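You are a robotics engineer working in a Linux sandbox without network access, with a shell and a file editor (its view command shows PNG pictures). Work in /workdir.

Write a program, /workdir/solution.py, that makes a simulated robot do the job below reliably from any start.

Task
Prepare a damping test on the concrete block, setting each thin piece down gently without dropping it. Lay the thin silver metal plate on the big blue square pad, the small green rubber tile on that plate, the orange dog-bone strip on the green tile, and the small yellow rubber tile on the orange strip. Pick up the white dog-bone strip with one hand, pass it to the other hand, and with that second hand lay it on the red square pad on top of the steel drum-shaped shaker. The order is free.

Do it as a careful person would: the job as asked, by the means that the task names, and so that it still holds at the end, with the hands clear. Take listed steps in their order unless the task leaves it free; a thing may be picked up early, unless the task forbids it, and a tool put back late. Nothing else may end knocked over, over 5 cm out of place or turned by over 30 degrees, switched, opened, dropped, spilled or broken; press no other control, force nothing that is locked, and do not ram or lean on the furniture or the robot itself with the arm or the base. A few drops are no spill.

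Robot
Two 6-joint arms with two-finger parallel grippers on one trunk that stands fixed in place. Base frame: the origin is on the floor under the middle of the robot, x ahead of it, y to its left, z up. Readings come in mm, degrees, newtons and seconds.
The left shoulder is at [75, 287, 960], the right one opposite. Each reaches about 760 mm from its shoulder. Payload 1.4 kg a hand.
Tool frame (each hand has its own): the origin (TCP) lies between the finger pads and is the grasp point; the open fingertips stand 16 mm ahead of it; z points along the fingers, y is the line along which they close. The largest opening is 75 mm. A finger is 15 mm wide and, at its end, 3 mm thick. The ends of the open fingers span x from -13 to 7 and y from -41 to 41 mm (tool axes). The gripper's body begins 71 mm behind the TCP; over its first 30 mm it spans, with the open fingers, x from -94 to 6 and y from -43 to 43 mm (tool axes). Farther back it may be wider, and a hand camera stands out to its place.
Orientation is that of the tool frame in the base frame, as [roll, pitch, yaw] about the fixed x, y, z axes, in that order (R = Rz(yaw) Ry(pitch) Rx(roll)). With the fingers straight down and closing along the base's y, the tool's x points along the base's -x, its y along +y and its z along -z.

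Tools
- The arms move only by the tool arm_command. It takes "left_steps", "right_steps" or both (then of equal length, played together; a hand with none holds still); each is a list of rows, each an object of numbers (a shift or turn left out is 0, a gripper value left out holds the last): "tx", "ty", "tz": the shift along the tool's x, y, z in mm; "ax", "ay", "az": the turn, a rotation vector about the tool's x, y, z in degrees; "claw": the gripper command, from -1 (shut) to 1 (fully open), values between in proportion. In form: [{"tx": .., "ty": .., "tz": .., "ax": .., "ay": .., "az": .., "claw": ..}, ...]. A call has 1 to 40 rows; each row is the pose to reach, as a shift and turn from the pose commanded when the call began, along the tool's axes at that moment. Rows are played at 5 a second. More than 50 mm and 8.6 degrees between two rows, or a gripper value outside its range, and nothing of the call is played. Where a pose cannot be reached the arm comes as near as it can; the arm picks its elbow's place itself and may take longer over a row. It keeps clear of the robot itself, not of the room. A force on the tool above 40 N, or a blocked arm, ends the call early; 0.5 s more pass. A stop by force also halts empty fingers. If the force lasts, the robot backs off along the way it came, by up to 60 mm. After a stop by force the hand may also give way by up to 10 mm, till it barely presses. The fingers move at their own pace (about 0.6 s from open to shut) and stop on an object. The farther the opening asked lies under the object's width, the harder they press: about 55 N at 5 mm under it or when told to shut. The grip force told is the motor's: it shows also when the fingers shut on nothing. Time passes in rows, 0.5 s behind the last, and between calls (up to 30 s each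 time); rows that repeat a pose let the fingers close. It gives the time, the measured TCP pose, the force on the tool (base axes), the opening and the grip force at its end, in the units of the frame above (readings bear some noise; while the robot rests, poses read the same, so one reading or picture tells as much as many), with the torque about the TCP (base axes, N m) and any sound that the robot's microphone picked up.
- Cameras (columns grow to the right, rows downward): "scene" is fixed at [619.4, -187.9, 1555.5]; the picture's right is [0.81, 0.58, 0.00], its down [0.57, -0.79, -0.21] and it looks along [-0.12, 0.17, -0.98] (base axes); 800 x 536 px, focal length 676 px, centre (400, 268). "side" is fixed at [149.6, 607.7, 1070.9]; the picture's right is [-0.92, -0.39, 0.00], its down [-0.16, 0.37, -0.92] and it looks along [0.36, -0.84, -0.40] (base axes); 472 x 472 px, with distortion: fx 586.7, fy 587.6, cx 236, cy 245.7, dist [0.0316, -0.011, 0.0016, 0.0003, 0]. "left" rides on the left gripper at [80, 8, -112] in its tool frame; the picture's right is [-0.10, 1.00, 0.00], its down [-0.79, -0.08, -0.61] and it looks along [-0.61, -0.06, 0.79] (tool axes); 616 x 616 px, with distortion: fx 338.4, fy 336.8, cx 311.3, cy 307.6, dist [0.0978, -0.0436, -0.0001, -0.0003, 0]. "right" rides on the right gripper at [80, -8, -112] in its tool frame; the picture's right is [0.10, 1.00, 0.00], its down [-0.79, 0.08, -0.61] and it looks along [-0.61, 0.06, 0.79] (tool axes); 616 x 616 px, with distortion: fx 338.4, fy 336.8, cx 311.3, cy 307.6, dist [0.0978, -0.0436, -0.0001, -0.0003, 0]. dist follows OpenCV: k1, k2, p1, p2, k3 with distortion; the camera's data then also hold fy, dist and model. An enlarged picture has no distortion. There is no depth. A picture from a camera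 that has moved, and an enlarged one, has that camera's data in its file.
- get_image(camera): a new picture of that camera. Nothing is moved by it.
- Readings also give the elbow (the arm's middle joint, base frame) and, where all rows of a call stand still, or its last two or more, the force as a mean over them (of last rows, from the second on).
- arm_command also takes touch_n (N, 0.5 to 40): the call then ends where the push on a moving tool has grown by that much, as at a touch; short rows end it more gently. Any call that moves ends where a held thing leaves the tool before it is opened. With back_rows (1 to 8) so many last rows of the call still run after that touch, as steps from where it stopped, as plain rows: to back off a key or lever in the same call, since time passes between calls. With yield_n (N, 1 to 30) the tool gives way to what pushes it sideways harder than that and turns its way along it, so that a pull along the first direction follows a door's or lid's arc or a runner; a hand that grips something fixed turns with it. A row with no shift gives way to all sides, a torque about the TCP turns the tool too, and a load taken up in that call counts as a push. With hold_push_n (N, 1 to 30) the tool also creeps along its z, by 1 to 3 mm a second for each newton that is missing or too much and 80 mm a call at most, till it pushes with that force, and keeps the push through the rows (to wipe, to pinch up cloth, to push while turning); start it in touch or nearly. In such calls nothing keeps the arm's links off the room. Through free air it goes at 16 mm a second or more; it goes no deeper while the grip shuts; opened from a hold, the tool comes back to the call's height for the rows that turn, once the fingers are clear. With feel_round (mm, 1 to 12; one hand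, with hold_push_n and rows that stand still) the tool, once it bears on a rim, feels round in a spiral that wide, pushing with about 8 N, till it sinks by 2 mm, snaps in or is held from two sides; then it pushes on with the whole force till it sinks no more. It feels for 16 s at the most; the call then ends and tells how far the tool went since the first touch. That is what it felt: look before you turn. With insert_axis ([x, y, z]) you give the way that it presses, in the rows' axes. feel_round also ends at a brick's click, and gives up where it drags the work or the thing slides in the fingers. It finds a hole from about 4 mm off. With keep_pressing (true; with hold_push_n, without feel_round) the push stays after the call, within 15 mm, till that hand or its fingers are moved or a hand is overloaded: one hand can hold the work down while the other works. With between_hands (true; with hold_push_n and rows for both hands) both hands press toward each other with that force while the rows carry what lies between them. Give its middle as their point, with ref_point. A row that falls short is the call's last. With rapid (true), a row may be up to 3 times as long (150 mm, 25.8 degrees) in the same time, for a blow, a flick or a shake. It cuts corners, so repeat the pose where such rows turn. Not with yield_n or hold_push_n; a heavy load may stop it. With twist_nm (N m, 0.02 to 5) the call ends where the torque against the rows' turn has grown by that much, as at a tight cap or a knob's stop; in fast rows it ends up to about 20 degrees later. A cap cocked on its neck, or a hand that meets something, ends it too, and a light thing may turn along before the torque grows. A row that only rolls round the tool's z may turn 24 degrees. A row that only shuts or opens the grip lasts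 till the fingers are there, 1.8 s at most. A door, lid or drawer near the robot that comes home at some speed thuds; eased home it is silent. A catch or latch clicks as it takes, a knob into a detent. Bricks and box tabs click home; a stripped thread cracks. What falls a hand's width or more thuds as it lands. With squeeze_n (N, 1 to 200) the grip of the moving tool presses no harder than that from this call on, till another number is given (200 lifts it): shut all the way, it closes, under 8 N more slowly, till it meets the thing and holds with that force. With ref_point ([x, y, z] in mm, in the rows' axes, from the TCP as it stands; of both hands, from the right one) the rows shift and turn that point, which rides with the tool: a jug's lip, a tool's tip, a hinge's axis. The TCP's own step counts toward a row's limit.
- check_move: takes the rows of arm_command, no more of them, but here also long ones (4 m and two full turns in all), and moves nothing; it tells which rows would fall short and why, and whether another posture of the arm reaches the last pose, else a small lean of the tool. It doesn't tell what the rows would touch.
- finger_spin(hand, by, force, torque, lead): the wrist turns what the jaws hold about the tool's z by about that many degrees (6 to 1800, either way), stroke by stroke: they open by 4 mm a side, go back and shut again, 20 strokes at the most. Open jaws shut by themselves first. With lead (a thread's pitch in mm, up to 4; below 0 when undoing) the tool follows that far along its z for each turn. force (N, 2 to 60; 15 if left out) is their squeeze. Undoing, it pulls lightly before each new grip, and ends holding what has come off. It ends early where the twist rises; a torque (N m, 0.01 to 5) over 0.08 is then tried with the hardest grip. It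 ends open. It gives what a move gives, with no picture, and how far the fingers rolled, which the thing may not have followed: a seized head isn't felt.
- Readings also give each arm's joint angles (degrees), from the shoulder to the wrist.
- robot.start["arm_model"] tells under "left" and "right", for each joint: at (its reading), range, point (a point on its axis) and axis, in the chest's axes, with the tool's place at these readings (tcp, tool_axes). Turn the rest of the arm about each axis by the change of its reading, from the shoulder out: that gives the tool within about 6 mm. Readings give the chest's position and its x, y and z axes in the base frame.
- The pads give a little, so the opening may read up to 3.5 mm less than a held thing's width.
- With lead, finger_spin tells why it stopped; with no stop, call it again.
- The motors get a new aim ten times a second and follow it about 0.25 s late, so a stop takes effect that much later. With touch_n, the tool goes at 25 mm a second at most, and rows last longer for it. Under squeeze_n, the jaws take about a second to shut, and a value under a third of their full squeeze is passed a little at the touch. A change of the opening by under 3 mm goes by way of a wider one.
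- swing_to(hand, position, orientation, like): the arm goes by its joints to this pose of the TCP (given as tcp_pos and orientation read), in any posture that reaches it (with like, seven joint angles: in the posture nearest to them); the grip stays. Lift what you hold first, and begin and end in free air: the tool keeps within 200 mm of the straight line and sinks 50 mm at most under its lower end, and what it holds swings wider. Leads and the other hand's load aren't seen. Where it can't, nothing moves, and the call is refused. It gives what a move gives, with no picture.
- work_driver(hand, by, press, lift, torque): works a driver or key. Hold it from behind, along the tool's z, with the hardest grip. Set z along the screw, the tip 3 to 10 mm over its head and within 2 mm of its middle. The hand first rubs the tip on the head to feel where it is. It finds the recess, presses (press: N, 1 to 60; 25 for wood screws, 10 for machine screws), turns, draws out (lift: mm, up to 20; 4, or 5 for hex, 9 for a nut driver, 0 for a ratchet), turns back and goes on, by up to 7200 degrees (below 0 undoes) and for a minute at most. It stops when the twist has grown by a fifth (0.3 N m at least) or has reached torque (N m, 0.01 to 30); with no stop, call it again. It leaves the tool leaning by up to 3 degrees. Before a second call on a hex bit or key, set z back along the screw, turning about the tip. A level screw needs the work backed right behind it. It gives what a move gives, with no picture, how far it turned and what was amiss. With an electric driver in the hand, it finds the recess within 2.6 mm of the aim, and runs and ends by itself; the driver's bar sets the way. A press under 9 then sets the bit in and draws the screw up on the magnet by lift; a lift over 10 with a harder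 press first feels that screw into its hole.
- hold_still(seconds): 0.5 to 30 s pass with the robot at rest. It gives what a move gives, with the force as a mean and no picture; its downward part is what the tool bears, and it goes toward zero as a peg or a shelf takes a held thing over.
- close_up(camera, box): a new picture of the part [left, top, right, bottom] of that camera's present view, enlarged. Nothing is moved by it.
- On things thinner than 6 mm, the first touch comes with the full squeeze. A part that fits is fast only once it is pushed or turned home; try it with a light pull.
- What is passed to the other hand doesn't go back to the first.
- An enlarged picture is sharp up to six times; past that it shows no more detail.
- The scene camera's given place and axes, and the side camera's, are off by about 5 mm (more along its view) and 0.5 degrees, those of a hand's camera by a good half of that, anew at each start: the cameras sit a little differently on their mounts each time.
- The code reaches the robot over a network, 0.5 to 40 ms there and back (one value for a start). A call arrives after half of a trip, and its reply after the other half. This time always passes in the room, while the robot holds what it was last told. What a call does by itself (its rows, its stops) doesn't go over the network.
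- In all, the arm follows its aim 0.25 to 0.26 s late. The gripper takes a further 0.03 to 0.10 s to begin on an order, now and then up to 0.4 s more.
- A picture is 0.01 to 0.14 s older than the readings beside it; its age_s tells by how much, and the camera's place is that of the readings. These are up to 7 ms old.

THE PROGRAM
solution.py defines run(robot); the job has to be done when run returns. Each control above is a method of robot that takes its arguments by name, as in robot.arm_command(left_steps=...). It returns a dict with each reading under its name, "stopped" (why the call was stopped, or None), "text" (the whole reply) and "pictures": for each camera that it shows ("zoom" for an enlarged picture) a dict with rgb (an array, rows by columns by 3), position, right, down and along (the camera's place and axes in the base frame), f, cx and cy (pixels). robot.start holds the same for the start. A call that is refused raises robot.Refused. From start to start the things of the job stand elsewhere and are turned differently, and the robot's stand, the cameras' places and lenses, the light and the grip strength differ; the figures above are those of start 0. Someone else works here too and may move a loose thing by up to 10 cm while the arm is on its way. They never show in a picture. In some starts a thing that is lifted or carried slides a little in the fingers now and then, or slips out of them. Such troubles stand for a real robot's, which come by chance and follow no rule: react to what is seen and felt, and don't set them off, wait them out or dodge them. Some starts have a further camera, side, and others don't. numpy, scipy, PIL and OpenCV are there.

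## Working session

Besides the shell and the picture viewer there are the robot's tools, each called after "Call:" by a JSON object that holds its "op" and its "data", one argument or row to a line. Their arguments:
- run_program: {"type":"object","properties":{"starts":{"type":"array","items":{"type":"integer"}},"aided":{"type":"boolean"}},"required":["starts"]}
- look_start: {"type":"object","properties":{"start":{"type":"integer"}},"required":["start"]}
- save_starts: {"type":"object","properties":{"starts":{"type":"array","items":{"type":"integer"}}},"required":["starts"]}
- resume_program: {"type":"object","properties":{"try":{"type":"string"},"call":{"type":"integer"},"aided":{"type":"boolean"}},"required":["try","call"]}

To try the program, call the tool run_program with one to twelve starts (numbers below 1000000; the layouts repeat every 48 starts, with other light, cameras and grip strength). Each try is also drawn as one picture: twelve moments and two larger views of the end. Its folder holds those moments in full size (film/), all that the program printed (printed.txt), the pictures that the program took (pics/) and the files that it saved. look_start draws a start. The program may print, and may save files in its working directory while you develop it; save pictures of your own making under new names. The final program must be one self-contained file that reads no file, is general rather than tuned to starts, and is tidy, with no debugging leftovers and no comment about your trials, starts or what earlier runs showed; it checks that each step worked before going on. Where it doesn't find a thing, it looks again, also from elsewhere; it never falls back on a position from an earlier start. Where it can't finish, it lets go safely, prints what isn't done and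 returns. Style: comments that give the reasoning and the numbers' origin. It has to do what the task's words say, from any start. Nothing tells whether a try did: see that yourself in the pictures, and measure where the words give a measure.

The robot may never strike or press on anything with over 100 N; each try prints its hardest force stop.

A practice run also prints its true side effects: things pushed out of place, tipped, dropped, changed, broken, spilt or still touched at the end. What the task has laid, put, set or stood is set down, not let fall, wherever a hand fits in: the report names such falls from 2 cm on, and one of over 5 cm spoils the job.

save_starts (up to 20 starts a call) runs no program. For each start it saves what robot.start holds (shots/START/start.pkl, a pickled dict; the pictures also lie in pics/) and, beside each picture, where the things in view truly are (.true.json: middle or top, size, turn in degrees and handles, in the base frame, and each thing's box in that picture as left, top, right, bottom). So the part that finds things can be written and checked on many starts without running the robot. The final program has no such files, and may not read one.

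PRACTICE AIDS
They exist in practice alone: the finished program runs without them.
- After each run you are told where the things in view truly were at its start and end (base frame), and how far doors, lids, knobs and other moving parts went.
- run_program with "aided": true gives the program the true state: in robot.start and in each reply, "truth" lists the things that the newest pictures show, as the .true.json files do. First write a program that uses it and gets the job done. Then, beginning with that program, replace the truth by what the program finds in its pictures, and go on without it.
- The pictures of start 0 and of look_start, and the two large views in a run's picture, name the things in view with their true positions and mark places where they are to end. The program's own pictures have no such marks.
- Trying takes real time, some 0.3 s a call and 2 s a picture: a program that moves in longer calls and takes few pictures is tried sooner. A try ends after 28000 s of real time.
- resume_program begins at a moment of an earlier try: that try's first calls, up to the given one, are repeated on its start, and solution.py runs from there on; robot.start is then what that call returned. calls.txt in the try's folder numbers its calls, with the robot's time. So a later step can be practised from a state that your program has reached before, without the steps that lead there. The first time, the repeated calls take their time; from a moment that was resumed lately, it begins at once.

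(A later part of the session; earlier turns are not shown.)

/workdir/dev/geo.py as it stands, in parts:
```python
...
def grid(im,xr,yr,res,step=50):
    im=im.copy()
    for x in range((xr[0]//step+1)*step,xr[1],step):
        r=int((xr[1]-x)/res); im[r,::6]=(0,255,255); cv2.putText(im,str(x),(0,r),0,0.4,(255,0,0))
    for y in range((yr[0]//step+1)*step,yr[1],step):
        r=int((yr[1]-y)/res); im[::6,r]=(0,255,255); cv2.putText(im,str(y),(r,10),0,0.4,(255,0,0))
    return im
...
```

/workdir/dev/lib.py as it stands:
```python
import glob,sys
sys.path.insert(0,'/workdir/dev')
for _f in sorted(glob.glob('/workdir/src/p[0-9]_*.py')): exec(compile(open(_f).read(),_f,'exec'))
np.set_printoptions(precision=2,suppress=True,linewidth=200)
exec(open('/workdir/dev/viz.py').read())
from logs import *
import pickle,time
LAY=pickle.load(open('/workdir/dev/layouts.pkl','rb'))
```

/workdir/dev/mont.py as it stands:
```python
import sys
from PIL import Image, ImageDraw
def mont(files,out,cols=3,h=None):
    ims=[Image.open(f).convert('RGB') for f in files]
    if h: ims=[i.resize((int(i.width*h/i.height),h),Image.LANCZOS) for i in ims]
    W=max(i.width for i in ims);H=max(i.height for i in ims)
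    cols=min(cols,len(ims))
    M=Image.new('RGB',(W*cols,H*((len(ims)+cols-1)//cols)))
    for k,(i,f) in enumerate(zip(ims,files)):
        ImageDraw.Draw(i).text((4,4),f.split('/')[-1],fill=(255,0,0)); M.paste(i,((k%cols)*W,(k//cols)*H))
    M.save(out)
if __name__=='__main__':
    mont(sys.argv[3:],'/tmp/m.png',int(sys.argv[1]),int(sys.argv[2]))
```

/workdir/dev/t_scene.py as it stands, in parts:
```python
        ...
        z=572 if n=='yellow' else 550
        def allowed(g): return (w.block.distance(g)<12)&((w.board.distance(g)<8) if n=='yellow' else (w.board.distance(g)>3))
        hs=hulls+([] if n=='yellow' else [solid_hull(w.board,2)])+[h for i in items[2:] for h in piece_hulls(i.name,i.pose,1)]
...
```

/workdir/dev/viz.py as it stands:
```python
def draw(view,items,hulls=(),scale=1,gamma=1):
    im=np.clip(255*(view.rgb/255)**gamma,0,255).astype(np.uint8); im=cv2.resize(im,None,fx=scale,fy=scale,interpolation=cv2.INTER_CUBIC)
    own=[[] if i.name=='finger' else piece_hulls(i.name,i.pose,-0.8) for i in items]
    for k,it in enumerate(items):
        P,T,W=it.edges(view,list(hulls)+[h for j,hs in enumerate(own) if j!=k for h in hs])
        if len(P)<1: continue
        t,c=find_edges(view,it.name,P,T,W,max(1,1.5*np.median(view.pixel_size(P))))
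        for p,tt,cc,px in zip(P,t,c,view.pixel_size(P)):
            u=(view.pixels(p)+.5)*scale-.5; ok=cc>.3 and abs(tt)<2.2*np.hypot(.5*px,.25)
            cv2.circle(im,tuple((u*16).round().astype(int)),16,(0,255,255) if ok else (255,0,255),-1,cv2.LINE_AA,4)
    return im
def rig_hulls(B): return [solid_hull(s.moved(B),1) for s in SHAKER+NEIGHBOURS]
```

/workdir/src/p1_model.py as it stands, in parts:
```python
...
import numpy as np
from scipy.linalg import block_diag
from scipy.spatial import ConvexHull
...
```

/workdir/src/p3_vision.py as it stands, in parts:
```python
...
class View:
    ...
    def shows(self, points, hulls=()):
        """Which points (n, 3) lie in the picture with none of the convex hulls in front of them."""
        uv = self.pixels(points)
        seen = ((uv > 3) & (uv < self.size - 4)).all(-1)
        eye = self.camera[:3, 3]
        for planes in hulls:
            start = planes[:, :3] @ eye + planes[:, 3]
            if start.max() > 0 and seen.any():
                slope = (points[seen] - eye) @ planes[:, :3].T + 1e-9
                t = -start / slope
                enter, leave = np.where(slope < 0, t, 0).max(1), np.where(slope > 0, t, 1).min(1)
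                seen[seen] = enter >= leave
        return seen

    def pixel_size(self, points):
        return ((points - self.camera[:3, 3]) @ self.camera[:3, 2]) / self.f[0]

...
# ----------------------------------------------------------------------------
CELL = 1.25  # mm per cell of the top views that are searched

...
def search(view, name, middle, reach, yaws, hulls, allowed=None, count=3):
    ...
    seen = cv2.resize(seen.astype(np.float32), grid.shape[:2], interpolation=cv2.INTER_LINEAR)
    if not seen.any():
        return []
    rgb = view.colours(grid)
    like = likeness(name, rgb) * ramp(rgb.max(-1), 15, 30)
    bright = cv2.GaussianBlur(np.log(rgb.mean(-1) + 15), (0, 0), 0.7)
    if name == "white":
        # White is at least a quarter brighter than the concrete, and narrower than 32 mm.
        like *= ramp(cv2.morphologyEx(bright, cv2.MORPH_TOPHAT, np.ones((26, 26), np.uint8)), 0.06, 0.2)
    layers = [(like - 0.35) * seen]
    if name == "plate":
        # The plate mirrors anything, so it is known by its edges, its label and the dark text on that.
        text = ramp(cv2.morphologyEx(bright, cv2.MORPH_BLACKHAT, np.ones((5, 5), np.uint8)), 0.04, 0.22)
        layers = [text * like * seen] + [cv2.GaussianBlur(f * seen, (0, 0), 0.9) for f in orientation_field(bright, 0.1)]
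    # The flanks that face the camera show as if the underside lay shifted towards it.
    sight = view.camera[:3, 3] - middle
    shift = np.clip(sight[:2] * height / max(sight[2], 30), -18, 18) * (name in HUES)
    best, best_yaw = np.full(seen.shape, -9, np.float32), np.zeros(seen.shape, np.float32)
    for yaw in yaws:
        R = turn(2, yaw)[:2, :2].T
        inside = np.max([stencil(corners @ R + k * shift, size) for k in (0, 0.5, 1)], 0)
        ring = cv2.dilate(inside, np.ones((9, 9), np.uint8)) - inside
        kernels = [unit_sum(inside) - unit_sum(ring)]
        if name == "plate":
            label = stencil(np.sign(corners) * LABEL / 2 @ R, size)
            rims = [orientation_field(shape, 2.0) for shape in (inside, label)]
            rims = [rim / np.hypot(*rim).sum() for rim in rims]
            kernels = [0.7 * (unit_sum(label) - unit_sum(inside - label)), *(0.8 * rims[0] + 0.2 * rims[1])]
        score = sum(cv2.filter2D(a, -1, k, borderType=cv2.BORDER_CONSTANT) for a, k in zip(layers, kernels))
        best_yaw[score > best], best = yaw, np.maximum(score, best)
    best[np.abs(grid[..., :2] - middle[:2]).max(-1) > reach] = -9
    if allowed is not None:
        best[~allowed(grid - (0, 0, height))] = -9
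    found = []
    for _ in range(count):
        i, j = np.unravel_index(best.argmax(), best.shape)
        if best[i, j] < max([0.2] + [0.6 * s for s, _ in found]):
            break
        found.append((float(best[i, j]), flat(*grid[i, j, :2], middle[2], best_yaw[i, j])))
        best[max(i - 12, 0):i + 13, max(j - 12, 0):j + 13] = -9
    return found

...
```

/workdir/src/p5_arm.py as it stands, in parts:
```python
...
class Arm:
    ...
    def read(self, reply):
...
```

```bash
cat /tmp/a.txt /tmp/b.txt; top -b -n1 | head -12
```

```text
 0 b1.10 [-4.  2. -1.] | bl 0.92 1.0 1.0   7  | gr 0.88 1.0 1.0   9  | ye ---------------- | or ---------------- | wh 0.68 1.0 1.0   7  | pl 0.99 0.9 1.0   4  3.9 27.6
 1 b1.29 [0. 9. 1.] | bl 0.86 1.0 1.0  10  | gr 0.85 1.0 1.0   8  | ye ---------------- | or 0.79 1.0 1.0   7  | wh 0.49 1.0 1.0   7  | pl 0.80 0.8 1.0   7  6.3 28.8
 2 b1.25 [-7.  2.  1.] | bl 0.86 0.9 1.0   4  | gr 0.80 1.0 1.0   4  | ye ---------------- | or 0.77 1.0 1.0   4  | wh 0.89 1.0 1.0   6  | pl 0.54 0.9 1.0   6  6.7 26.7
 3 b1.24 [-5. 10.  2.] | bl 0.87 0.8 1.0   5  | gr 0.87 0.9 1.0   4  | ye ---------------- | or 0.82 1.0 1.0   4  | wh 0.58 1.0 1.0   6  | pl 0.83 0.8 1.0   8  5.9 23.8
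 4 b1.30 [ 2. 11. -1.] | bl 0.86 1.0 1.0  11  | gr 0.80 1.0 1.0  11  | ye ---------------- | or 0.77 1.0 1.0  10  | wh 0.81 1.0 1.0  13  | pl 0.67 1.0 1.0  10  5.3 23.8
 5 b0.86 [-10.   5.  -5.] | bl 0.66 0.8 1.0   9  | gr 0.75 1.0 1.0  10  | ye ---------------- | or 0.26 0.2 0.5 231! | wh 0.63 1.0 1.0   9  | pl 0.88 0.9 1.0  10  5.9 24.9
 6 b1.23 [ 1.  2. -1.] | bl 0.86 0.8 1.0   8  | gr 0.82 1.0 1.0   9  | ye ---------------- | or 0.89 1.0 1.0   8  | wh 0.79 1.0 1.0   7  | pl 0.42 0.9 0.8   6  6.1 25.9
 7 b1.16 [1. 9. 1.] | bl 0.89 1.0 1.0  11  | gr 0.88 1.0 1.0   9  | ye ---------------- | or 0.64 1.0 1.0   9  | wh 0.65 1.0 1.0  10  | pl 0.95 0.9 1.0   9  5.2 23.8
 8 b1.24 [-12.   1.  -1.] | bl 0.87 1.0 1.0  11  | gr 0.86 1.0 1.0  11  | ye ---------------- | or 0.63 0.9 0.9  11  | wh 0.89 1.0 1.0  12  | pl 0.87 0.9 1.0  14  6.3 26.6
 9 b1.09 [2. 6. 1.] | bl 0.89 1.0 1.0   7  | gr 0.88 1.0 1.0   7  | ye ---------------- | or 0.72 1.0 0.9   9  | wh 0.52 1.0 1.0   9  | pl 0.95 1.0 1.0   8  6.2 27.8
10 b1.13 [ 7. -1.  1.] | bl 0.83 1.0 1.0  15  | gr 0.82 1.0 1.0  14  | ye ---------------- | or 0.70 1.0 0.9  13  | wh 0.41 0.4 1.0  60! | pl 0.85 0.8 1.0  14  6.7 29.5
11 b1.15 [-11.   3.   1.] | bl 0.86 0.8 1.0   5  | gr 0.77 1.0 1.0   6  | ye ---------------- | or 0.82 1.0 1.0   7  | wh 0.77 1.0 1.0   7  | pl 0.61 0.9 1.0   7  6.3 26.2
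12 b1.21 [-1. -4.  1.] | bl 0.88 1.0 1.0  12  | gr 0.87 1.0 1.0  10  | ye ---------------- | or 0.66 1.0 1.0   9  | wh 0.85 1.0 1.0   8  | pl 0.88 0.8 1.0  13  6.4 28.8
13 b1.17 [-10.   8.  -1.] | bl 0.89 1.0 1.0  10  | gr 0.87 1.0 1.0   9  | ye ---------------- | or 0.45 1.0 0.5  11  | wh 0.45 1.0 0.6  12  | pl 0.93 0.9 1.0  11  7.0 25.1
14 b0.97 [-4.  3. -1.] | bl 0.91 1.0 1.0   3  | gr 0.88 1.0 1.0   4  | ye ---------------- | or 0.80 1.0 1.0   5  | wh 0.47 1.0 1.0   6  | pl 0.95 0.9 1.0   3  5.1 25.1
15 b1.20 [-19.  -2.  -1.] | bl 0.82 1.0 1.0  20  | gr 0.62 1.0 0.7  22! | ye ---------------- | or 0.81 1.0 1.0  22! | wh 0.58 1.0 1.0  22! | pl 0.56 0.9 1.0  19  5.8 29.4
16 b1.03 [2. 5. 1.] | bl 0.91 0.9 1.0   8  | gr 0.89 1.0 1.0   9  | ye ---------------- | or 0.79 1.0 1.0   8  | wh 0.62 1.0 1.0   7  | pl 0.92 0.8 1.0   6  6.3 24.9
17 b1.31 [-5.  0. -1.] | bl 0.82 0.9 1.0   3  | gr 0.81 1.0 1.0   3  | ye ---------------- | or 0.86 1.0 1.0   4  | wh 0.74 1.0 1.0   3  | pl 0.72 1.0 1.0   3  5.2 18.0
30 b1.08 [-2.  3. -1.] | bl 0.92 1.0 1.0   1  | gr 0.89 1.0 1.0   1  | ye ---------------- | or 0.82 1.0 1.0   2  | wh 0.76 1.0 1.0   2  | pl 1.00 0.9 1.0   1  4.4 27.6
31 b1.37 [-4.  4. -1.] | bl 0.88 1.0 1.0   4  | gr 0.85 0.9 1.0   3  | ye ---------------- | or 0.78 1.0 1.0   2  | wh 0.79 1.0 1.0   6  | pl 0.77 0.9 1.0   7  6.5 27.0
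32 b1.09 [-2.  7. -1.] | bl 0.91 1.0 1.0   3  | gr 0.87 1.0 1.0   3  | ye ---------------- | or 0.74 1.0 0.9   1  | wh 0.76 1.0 1.0   1  | pl 0.98 0.8 1.0   4  5.4 25.9
33 b1.17 [-5. -4.  1.] | bl 0.69 0.9 0.7   8  | gr 0.83 1.0 1.0   9  | ye ---------------- | or 0.79 1.0 1.0   8  | wh 0.33 0.3 1.0 422! | pl 0.44 1.0 0.7  10  5.1 25.1
34 b1.25 [ 0.  2. -1.] | bl 0.92 0.9 1.0   4  | gr 0.88 1.0 1.0   4  | ye ---------------- | or 0.76 1.0 1.0   4  | wh 0.58 1.0 1.0   4  | pl 0.97 0.9 1.0   2  5.3 23.7
35 b0.97 [ 1. 10. -1.] | bl 0.89 0.9 1.0   7  | gr 0.82 1.0 1.0   6  | ye ---------------- | or 0.53 0.7 1.0   8  | wh 0.32 0.2 1.0 231! | pl 0.59 0.9 1.0   9  6.1 26.9
36 b1.16 [-8.  2. -2.] | bl 0.88 0.9 1.0   7  | gr 0.84 1.0 1.0   6  | ye ---------------- | or 0.85 1.0 0.9   7  | wh 0.52 1.0 1.0   7  | pl 0.80 1.0 1.0   7  5.1 26.3
37 b1.24 [-7. -8.  1.] | bl 0.92 1.0 1.0  17  | gr 0.87 1.0 1.0  18  | ye ---------------- | or 0.68 1.0 1.0  16  | wh 0.80 1.0 1.0  17  | pl 0.78 0.9 1.0  17  7.2 23.9
38 NO BENCH
39 b0.93 [-1.  1.  1.] | bl 0.91 1.0 1.0   7  | gr 0.91 1.0 1.0   7  | ye ---------------- | or 0.62 1.0 0.9   4  | wh 0.60 1.0 0.9   6  | pl 0.98 0.9 1.0   5  5.7 27.2
40 b1.25 [ 0.  6. -2.] | bl 0.87 1.0 0.9   5  | gr 0.87 1.0 1.0   5  | ye ---------------- | or 0.39 1.0 0.5   7  | wh 0.48 1.0 0.8   5  | pl 0.88 0.9 1.0   5  7.1 27.0
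41 b1.20 [ 1. -1.  1.] | bl 0.89 0.9 1.0   9  | gr 0.85 1.0 1.0   9  | ye ---------------- | or 0.77 1.0 1.0   8  | wh 0.57 1.0 1.0   8  | pl 0.80 0.8 1.0   6  7.5 27.1
42 b1.31 [ 4.  3. -1.] | bl 0.87 0.9 1.0  10  | gr 0.85 0.9 1.0   8  | ye ---------------- | or 0.77 1.0 1.0   7  | wh 0.72 1.0 1.0   6  | pl 0.88 1.0 1.0   6  7.2 26.6
43 b1.28 [-2. -4. -2.] | bl 0.89 1.0 1.0  11  | gr 0.84 1.0 1.0  10  | ye ---------------- | or 0.58 1.0 0.7  10  | wh 0.62 1.0 1.0   8  | pl 0.80 0.9 1.0   9  6.9 29.0
44 b1.32 [-12.  10.  -1.] | bl 0.84 0.9 1.0   9  | gr 0.82 1.0 1.0   9  | ye ---------------- | or 0.55 1.0 0.7  13  | wh 0.85 1.0 1.0  12  | pl 0.44 0.7 1.0  13  8.1 26.7
45 b1.27 [-0.  8.  1.] | bl 0.84 0.9 1.0   4  | gr 0.80 1.0 1.0   5  | ye ---------------- | or 0.84 1.0 1.0   4  | wh 0.77 1.0 0.9   3  | pl 0.69 1.0 1.0   4  7.2 27.0
46 b1.31 [-1. -3.  1.] | bl 0.87 1.0 1.0   7  | gr 0.79 1.0 1.0   7  | ye ---------------- | or 0.74 1.0 1.0   6  | wh 0.78 0.9 1.0   6  | pl 0.46 0.9 1.0   7  7.8 27.8
47 b1.14 [0. 4. 2.] | bl 0.86 1.0 1.0   9  | gr 0.83 1.0 1.0   6  | ye ---------------- | or 0.68 1.0 0.9   6  | wh 0.70 1.0 1.0   6  | pl 0.79 0.8 0.9   6  7.2 22.3
top - 20:18:18 up  1:18,  0 users,  load average: 2.61, 2.50, 1.72
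Tasks: 77 total, 3 running, 73 sleep, 1 d-sleep, 0 stopped, 0 zombie
%Cpu(s): 95.2 us,  2.4 sy,  0.0 ni,  0.0 id,  0.0 wa,  0.0 hi,  0.0 si,  2.4 st 
MiB Mem :   3987.3 total,   2916.3 free,    829.6 used,    461.6 buff/cache     
MiB Swap:      0.0 total,      0.0 free,      0.0 used.   3157.7 avail Mem 

  PID USER      PR  NI    VIRT    RES    SHR S  %CPU  %MEM     TIME+ COMMAND
 2549 agent     20   0  731908 294208  58432 R  90.8   7.2   9:32.83 python3.13
 2552 agent     20   0  716600 278132  58564 R  90.8   6.8   9:25.58 python3.13
  442 root      20   0   44892  30436   5396 S   4.8   0.7   2:34.72 python3.13
 2577 agent     20   0    8484   5584   3324 R   4.8   0.1   0:00.01 top
    1 root      10 -10   67668  13196   9972 S   0.0   0.3   0:31.58 process_a+
```

```bash
kill -- -$(cat /tmp/bash_jobs.1000/45d69c86156e/pid); cd /workdir/dev; python3 -m cProfile -s tottime t_scene.py 1 | head -25
```

```text
 1 b1.29 [0. 9. 1.] | bl 0.86 1.0 1.0  10  | gr 0.85 1.0 1.0   8  | ye ---------------- | or 0.79 1.0 1.0   7  | wh 0.49 1.0 1.0   7  | pl 0.80 0.8 1.0   7  5.3 18.1
         892991 function calls (876860 primitive calls) in 25.100 seconds

   Ordered by: internal time

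   ncalls  tottime  percall  cumtime  percall filename:lineno(function)
      165   10.014    0.061   10.014    0.061 {filter2D}
      420    6.445    0.015    9.472    0.023 p3_vision.py:69(shows)
    22151    3.873    0.000    3.873    0.000 {method 'reduce' of 'numpy.ufunc' objects}
     1113    0.677    0.001    0.735    0.001 p3_vision.py:54(pixels)
        7    0.476    0.068   19.428    2.775 p3_vision.py:323(search)
       12    0.391    0.033    0.890    0.074 p1_model.py:167(distance)
    88/85    0.140    0.002    0.147    0.002 {built-in method _imp.create_dynamic}
      359    0.108    0.000    0.108    0.000 {remap}
      488    0.105    0.000    0.105    0.000 {built-in method marshal.loads}
     1171    0.104    0.000    0.108    0.000 shape_base.py:380(stack)
      969    0.090    0.000    0.090    0.000 {method 'read' of '_io.BufferedReader' objects}
      160    0.083    0.001    0.253    0.002 p3_vision.py:26(likeness)
      163    0.083    0.001   10.160    0.062 {built-in method builtins.sum}
     2614    0.079    0.000    0.106    0.000 _index_tricks_impl.py:344(__getitem__)
      161    0.070    0.000    0.083    0.001 p3_vision.py:20(chroma)
        1    0.052    0.052    0.052    0.052 {imwrite}
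      154    0.051    0.000    0.051    0.000 p1_model.py:46(wrap)
       46    0.049    0.001    0.171    0.004 p3_vision.py:167(sample_lines)
       46    0.048    0.001    0.048    0.001 {built-in method builtins.compile}
```

```bash
cd /workdir; python3 - <<'E'
s=open('src/p3_vision.py').read()
s=s.replace('''        eye = self.camera[:3, 3]
        for planes in hulls:
            start = planes[:, :3] @ eye + planes[:, 3]
            if start.max() > 0 and seen.any():
                slope = (points[seen] - eye) @ planes[:, :3].T + 1e-9
                t = -start / slope
                enter, leave = np.where(slope < 0, t, 0).max(1), np.where(slope > 0, t, 1).min(1)
                seen[seen] = enter >= leave
        return seen
''','''        eye = self.camera[:3, 3]
        rays = np.ascontiguousarray((points - eye).T, np.float32)
        for planes in hulls:
            start = (planes[:, :3] @ eye + planes[:, 3]).astype(np.float32)
            front = start > 0
            if front.any():
                # A ray is stopped if it has passed all planes that face the eye before it leaves by another.
                rate = (planes[:, :3].astype(np.float32) / -(start[:, None] + np.float32(1e-6))) @ rays
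                entry = rate[front].min(0)
                seen &= (entry < 1) | (entry < rate[~front].max(0, initial=0))
        return seen
''')
s=s.replace("CELL = 1.25  #","CELL = 1.5  #")
s=s.replace("np.ones((26, 26), np.uint8)","np.ones((21, 21), np.uint8)").replace("cv2.dilate(inside, np.ones((9, 9), np.uint8))","cv2.dilate(inside, np.ones((7, 7), np.uint8))")
s=s.replace('''    best, best_yaw = np.full(seen.shape''','''    padded = [fft.next_fast_len(len(ticks), True)] * 2
    spectra = [fft.rfft2(layer.astype(np.float32), padded) for layer in layers]
    best, best_yaw = np.full(seen.shape''')
s=s.replace('''        score = sum(cv2.filter2D(a, -1, k, borderType=cv2.BORDER_CONSTANT) for a, k in zip(layers, kernels))
''','''        product = sum(a * fft.rfft2(k.astype(np.float32), padded).conj() for a, k in zip(spectra, kernels))
        score = np.roll(fft.irfft2(product, padded), size // 2, (0, 1))[:len(ticks), :len(ticks)]
''')
s=s.replace('''    if allowed is not None:
        best[~allowed(grid - (0, 0, height))] = -9
''','''    if allowed is not None:
        best[best > 0.2] *= allowed(grid[best > 0.2] - (0, 0, height))
''')
open('src/p3_vision.py','w').write(s)
E
sed -i 's/^from scipy.linalg import block_diag/from scipy import fft\nfrom scipy.linalg import block_diag/' src/p1_model.py
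cd dev; sed -i 's/def allowed(g): return (w.block.distance(g)<12)&/def allowed(g): return (w.block.distance(g-(0,0,z-550))<12)\&/' t_scene.py; sed -i '1a import os; os.environ["OMP_NUM_THREADS"]=os.environ["OPENBLAS_NUM_THREADS"]="1"' lib.py; echo "cv2.setNumThreads(1)" >> lib.py; python3 -m cProfile -s tottime t_scene.py 1 | head -16
```

```text
 1 b1.29 [0. 9. 1.] | bl 0.86 1.0 1.0  10  | gr 0.83 1.0 1.0   7  | ye 0.83 0.8 0.9   8  | or 0.78 1.0 1.0   8  | wh 0.59 1.0 1.0   8  | pl 0.84 0.8 1.0   7  1.9 3.4
         897918 function calls (880403 primitive calls) in 6.902 seconds

   Ordered by: internal time

   ncalls  tottime  percall  cumtime  percall filename:lineno(function)
      422    1.084    0.003    1.526    0.004 p3_vision.py:69(shows)
    17777    0.637    0.000    0.637    0.000 {method 'reduce' of 'numpy.ufunc' objects}
      174    0.549    0.003    0.549    0.003 {built-in method scipy.fft._pocketfft.pypocketfft.r2c}
     1140    0.507    0.000    0.556    0.000 p3_vision.py:54(pixels)
      117    0.442    0.004    0.442    0.004 {built-in method scipy.fft._pocketfft.pypocketfft.c2r}
        7    0.369    0.053    3.448    0.493 p3_vision.py:325(search)
      488    0.116    0.000    0.116    0.000 {built-in method marshal.loads}
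      362    0.111    0.000    0.111    0.000 {remap}
    88/85    0.100    0.001    0.108    0.001 {built-in method _imp.create_dynamic}
     1198    0.087    0.000    0.091    0.000 shape_base.py:380(stack)
```

```bash
cd /workdir/dev; (python3 t_scene.py $(seq 0 29) > /tmp/a.txt &  python3 t_scene.py $(seq 30 59) > /tmp/b.txt; wait); cat /tmp/a.txt /tmp/b.txt | sed 's/| bl [^|]*//; s/| gr [^|]*//'
```

```text
 0 b1.10 [-4.  2. -1.] | ye 0.64 0.8 0.6   6  | or ---------------- | wh 0.69 1.0 1.0   6  | pl 1.00 0.9 1.0   4  1.3 2.9
 1 b1.29 [0. 9. 1.] | ye 0.83 0.8 0.9   8  | or 0.78 1.0 1.0   8  | wh 0.59 1.0 1.0   8  | pl 0.84 0.8 1.0   7  1.2 3.5
 2 b1.25 [-7.  2.  1.] | ye 0.88 1.0 0.9   4  | or 0.76 1.0 1.0   5  | wh 0.87 1.0 1.0   6  | pl 0.54 0.9 1.0   7  1.7 3.0
 3 b1.24 [-5. 10.  2.] | ye 0.86 1.0 1.0   5  | or 0.81 1.0 1.0   5  | wh 0.58 1.0 1.0   4  | pl 0.86 0.8 1.0   8  1.8 3.5
 4 b1.30 [ 2. 11. -1.] | ye 0.89 0.8 1.0  10  | or 0.76 1.0 1.0  11  | wh 0.84 0.9 1.0  13  | pl 0.67 1.0 1.0  10  1.7 3.2
 5 b0.86 [-10.   5.  -5.] | ye 0.68 1.0 1.0   6  | or 0.25 0.3 0.5 231! | wh 0.66 1.0 1.0   9  | pl 0.86 0.9 1.0  11  1.6 3.0
 6 b1.23 [ 1.  2. -1.] | ye 0.86 0.8 0.9   8  | or 0.88 1.0 1.0   8  | wh 0.81 1.0 1.0   6  | pl 0.41 0.9 0.8   6  1.4 2.9
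 7 b1.16 [1. 9. 1.] | ye 0.83 1.0 1.0   9  | or 0.63 1.0 1.0   9  | wh 0.65 1.0 1.0  10  | pl 0.94 0.9 1.0   9  1.3 3.1
 8 b1.24 [-12.   1.  -1.] | ye 0.86 1.0 1.0  11  | or 0.62 0.9 0.9  12  | wh 0.89 1.0 1.0  11  | pl 0.88 0.9 1.0  14  1.8 2.6
 9 b1.09 [2. 6. 1.] | ye 0.74 0.9 0.7   7  | or 0.71 1.0 0.9   8  | wh 0.54 1.0 1.0   9  | pl 0.97 1.0 1.0   7  1.4 3.4
10 b1.13 [ 7. -1.  1.] | ye 0.85 0.7 0.9  13  | or 0.68 1.0 0.9  14  | wh 0.40 0.4 1.0  61! | pl 0.86 0.8 1.0  13  1.8 3.1
11 b1.15 [-11.   3.   1.] | ye 0.83 0.7 0.9   6  | or 0.82 1.0 1.0   6  | wh 0.80 1.0 1.0   7  | pl 0.57 0.9 1.0   8  1.6 3.0
12 b1.21 [-1. -4.  1.] | ye 0.83 1.0 1.0   9  | or 0.65 1.0 1.0   9  | wh 0.86 1.0 1.0   8  | pl 0.84 0.8 1.0  13  1.6 3.1
13 b1.16 [-10.   8.  -1.] | ye 0.83 0.8 0.9  10  | or 0.42 1.0 0.5  10  | wh 0.47 1.0 0.6  12  | pl 0.94 0.9 1.0  11  1.5 3.1
14 b0.97 [-4.  3. -1.] | ye 0.65 0.8 0.6   5  | or 0.81 1.0 1.0   5  | wh 0.52 1.0 1.0   6  | pl 0.97 0.9 1.0   3  1.6 2.9
15 b1.19 [-19.  -2.  -1.] | ye 0.86 0.7 0.9  20  | or 0.80 1.0 1.0  23! | wh 0.63 1.0 1.0  23! | pl 0.51 0.9 1.0  18  1.4 3.0
16 b1.03 [2. 5. 1.] | ye 0.77 1.0 0.8   6  | or 0.75 1.0 1.0   8  | wh 0.64 1.0 1.0   8  | pl 0.95 0.8 1.0   6  1.5 2.9
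17 b1.31 [-5.  0. -1.] | ye 0.89 0.7 1.0   2  | or 0.86 1.0 1.0   3  | wh 0.76 1.0 1.0   2  | pl 0.67 1.0 1.0   3  1.4 2.1
18 b1.21 [-5.  8. -1.] | ye 0.87 0.8 1.0   5  | or 0.80 1.0 0.9   5  | wh 0.48 1.0 0.8   3  | pl 0.60 1.0 0.9   7  1.1 2.3
19 b1.27 [-8. 11. -1.] | ye 0.88 1.0 1.0  10  | or 0.85 1.0 1.0  10  | wh 0.79 1.0 1.0  12  | pl 0.72 1.0 1.0  12  1.5 2.3
20 b1.06 [-7.  1. -1.] | ye 0.75 1.0 1.0   6  | or 0.80 1.0 1.0   7  | wh 0.80 1.0 1.0   6  | pl 0.87 1.0 1.0   5  1.2 2.3
21 b1.27 [-5.  1. -2.] | ye 0.89 1.0 1.0   4  | or 0.79 1.0 1.0   2  | wh 0.62 1.0 1.0   3  | pl 0.92 0.9 1.0   6  1.1 2.6
22 b1.22 [-3.  6. -2.] | ye 0.83 1.0 1.0   4  | or 0.74 1.0 1.0   6  | wh 0.50 1.0 0.8   5  | pl 0.80 0.9 1.0   6  1.5 2.0
23 b1.34 [-11.  17.  -1.] | ye 0.86 0.9 1.0  16  | or 0.80 1.0 1.0  16  | wh 0.63 1.0 1.0  16  | pl 0.69 0.9 1.0  16  1.1 2.1
24 b1.11 [3. 3. 2.] | ye 0.85 1.0 0.9   5  | or 0.75 1.0 1.0   6  | wh 0.72 1.0 1.0   7  | pl 0.88 0.9 1.0   5  1.2 2.0
25 b1.13 [-16.  10.  -1.] | ye 0.84 0.9 0.9  12  | or 0.83 1.0 1.0  13  | wh 0.78 1.0 0.9  13  | pl 0.43 0.7 0.8 209! 1.0 2.1
26 b0.96 [ 0.  9. -1.] | ye 0.63 1.0 0.6   7  | or 0.77 1.0 0.9   7  | wh 0.80 1.0 1.0   6  | pl 1.02 0.9 1.0   8  1.1 2.5
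27 b1.18 [-4. -4.  1.] | ye 0.85 1.0 0.9  10  | or 0.78 1.0 1.0  11  | wh 0.72 1.0 1.0  11  | pl 0.60 0.7 0.6  10  1.2 2.3
28 b1.38 [-3.  2.  1.] | ye 0.89 1.0 1.0   3  | or 0.86 1.0 1.0   3  | wh 0.70 1.0 1.0   5  | pl 0.58 1.0 1.0   4  1.6 3.0
29 b0.95 [ 1.  8. -1.] | ye 0.58 1.0 0.6   8  | or 0.56 0.9 0.9  11  | wh 0.66 1.0 1.0  11  | pl 1.07 0.9 1.0   9  1.4 2.1
30 b1.08 [-2.  3. -1.] | ye 0.81 1.0 1.0   1  | or 0.83 1.0 1.0   1  | wh 0.79 1.0 1.0   3  | pl 1.04 0.9 1.0   2  1.9 3.3
31 b1.37 [-4.  4. -1.] | ye 0.90 1.0 1.0   3  | or 0.79 1.0 1.0   2  | wh 0.76 1.0 1.0   6  | pl 0.81 0.9 1.0   6  1.3 2.4
32 b1.09 [-2.  7. -1.] | ye 0.55 0.9 0.7   2  | or 0.73 1.0 0.9   2  | wh 0.79 1.0 1.0   1  | pl 0.93 0.8 1.0   4  1.5 3.1
33 b1.17 [-5. -4.  1.] | ye 0.84 0.7 0.9   9  | or 0.77 1.0 1.0   8  | wh 0.37 0.2 0.9 324! | pl 0.44 0.9 0.8   8  1.6 2.8
34 b1.25 [ 0.  2. -1.] | ye 0.88 1.0 1.0   2  | or 0.75 1.0 1.0   4  | wh 0.64 1.0 1.0   2  | pl 0.96 0.9 1.0   3  1.4 3.1
35 b0.97 [ 1. 10. -1.] | ye 0.66 0.9 1.0   8  | or 0.56 0.7 1.0   9  | wh 0.29 0.3 1.0 233! | pl 0.60 0.9 1.0   9  1.7 3.3
36 b1.16 [-8.  2. -2.] | ye 0.84 0.9 0.9   7  | or 0.80 1.0 0.9   7  | wh 0.52 1.0 1.0   8  | pl 0.77 1.0 1.0   7  1.7 3.1
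37 b1.24 [-7. -8.  1.] | ye 0.84 1.0 1.0  17  | or 0.68 1.0 1.0  17  | wh 0.81 1.0 1.0  17  | pl 0.79 0.9 1.0  17  1.5 3.2
38 NO BENCH
39 b0.93 [-1.  1.  1.] | ye 0.62 0.8 0.6   5  | or 0.63 1.0 0.8   5  | wh 0.61 1.0 0.9   7  | pl 1.03 0.9 1.0   7  1.3 3.0
40 b1.25 [ 0.  6. -2.] | ye 0.76 0.7 0.7   4  | or 0.40 1.0 0.4   6  | wh 0.51 1.0 0.8   6  | pl 0.85 0.9 1.0   5  1.4 3.1
41 b1.20 [ 1. -1.  1.] | ye 0.87 1.0 1.0   8  | or 0.77 1.0 1.0   7  | wh 0.65 1.0 1.0   7  | pl 0.84 0.8 1.0   5  1.8 3.3
42 b1.31 [ 4.  3. -1.] | ye 0.89 1.0 1.0   6  | or 0.76 1.0 1.0   7  | wh 0.72 1.0 1.0   7  | pl 0.93 1.0 1.0   6  1.5 3.1
43 b1.28 [-2. -4. -2.] | ye 0.88 1.0 1.0  10  | or 0.57 1.0 0.7   9  | wh 0.62 1.0 1.0   8  | pl 0.78 0.9 1.0   9  1.6 2.9
44 b1.32 [-12.  10.  -1.] | ye 0.89 0.8 1.0  11  | or 0.53 1.0 0.7  13  | wh 0.83 1.0 1.0  12  | pl 0.43 0.7 1.0  14  1.8 2.7
45 b1.27 [-0.  8.  1.] | ye 0.87 0.8 1.0   4  | or 0.82 1.0 1.0   4  | wh 0.76 1.0 0.8   3  | pl 0.62 1.0 1.0   3  1.6 2.8
46 b1.31 [-1. -3.  1.] | ye 0.90 1.0 1.0   7  | or 0.73 1.0 1.0   7  | wh 0.81 0.9 1.0   6  | pl 0.47 0.9 1.0   7  1.2 2.4
47 b1.14 [0. 4. 2.] | ye 0.82 0.9 0.9   7  | or 0.68 1.0 0.9   6  | wh 0.70 1.0 1.0   6  | pl 0.87 0.8 0.9   6  1.4 2.8
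48 b1.20 [-2.  5.  1.] | ye 0.88 1.0 1.0   3  | or 0.85 1.0 1.0   1  | wh 0.71 1.0 1.0   1  | pl 0.74 1.0 1.0   3  1.3 2.2
49 b1.10 [-8.  7.  1.] | ye 0.50 0.9 0.5  10  | or 0.54 1.0 0.7  11  | wh 0.61 0.9 1.0  11  | pl 1.03 0.9 1.0   9  1.3 2.3
50 b1.29 [-5.  2.  1.] | ye 0.88 0.8 0.9   2  | or 0.78 1.0 1.0   4  | wh 0.88 1.0 1.0   3  | pl 0.72 1.0 1.0   1  1.4 2.3
51 b1.22 [ 3. -2.  2.] | ye 0.89 1.0 1.0  10  | or 0.82 1.0 1.0  11  | wh 0.64 1.0 1.0  11  | pl 0.91 0.8 1.0   8  1.3 2.5
52 b1.16 [14.  4. -1.] | ye 0.88 0.9 1.0  18  | or 0.78 1.0 1.0  19  | wh 0.83 0.9 1.0  20  | pl 0.79 0.8 1.0  16  1.4 2.4
53 b1.17 [ 3. -2. -1.] | ye 0.87 0.7 0.9   9  | or 0.77 1.0 1.0  10  | wh 0.67 1.0 1.0  10  | pl 0.76 0.9 1.0   9  1.1 2.1
54 b1.11 [2. 7. 1.] | ye 0.84 1.0 0.9   7  | or 0.92 1.0 1.0   8  | wh 0.80 1.0 1.0   8  | pl 0.47 0.9 0.8   8  1.1 2.0
55 b1.17 [-4.  6.  2.] | ye 0.85 0.8 0.9   6  | or 0.60 1.0 0.9   5  | wh 0.69 1.0 1.0   5  | pl 0.80 0.8 1.0   6  1.2 2.0
56 b1.10 [-1.  2.  1.] | ye 0.85 1.0 0.9   7  | or 0.58 1.0 0.8   7  | wh 0.86 1.0 1.0   8  | pl 0.92 1.0 1.0   7  1.0 2.0
57 b1.34 [-9.  1. -1.] | ye 0.86 0.8 1.0   5  | or 0.87 1.0 1.0   6  | wh 0.67 1.0 1.0   5  | pl 0.58 1.0 1.0   6  1.2 2.3
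58 b1.23 [-11.   1.   1.] | ye 0.87 0.8 1.0  10  | or 0.74 1.0 1.0  11  | wh 0.32 0.4 0.7 382! | pl 0.66 0.9 1.0   9  1.1 2.3
59 b0.98 [-0.  4.  1.] | ye 0.75 0.9 0.7   4  | or 0.70 1.0 0.7   4  | wh 0.79 1.0 1.0   4  | pl 0.88 0.8 1.0   3  1.3 2.5
```

```bash
cd /workdir/dev; python3 mont.py 3 440 ../shots/{5,10,25,33,35,38,58,6,44}/pics/000_scene.png
```

```text
(no output)
```

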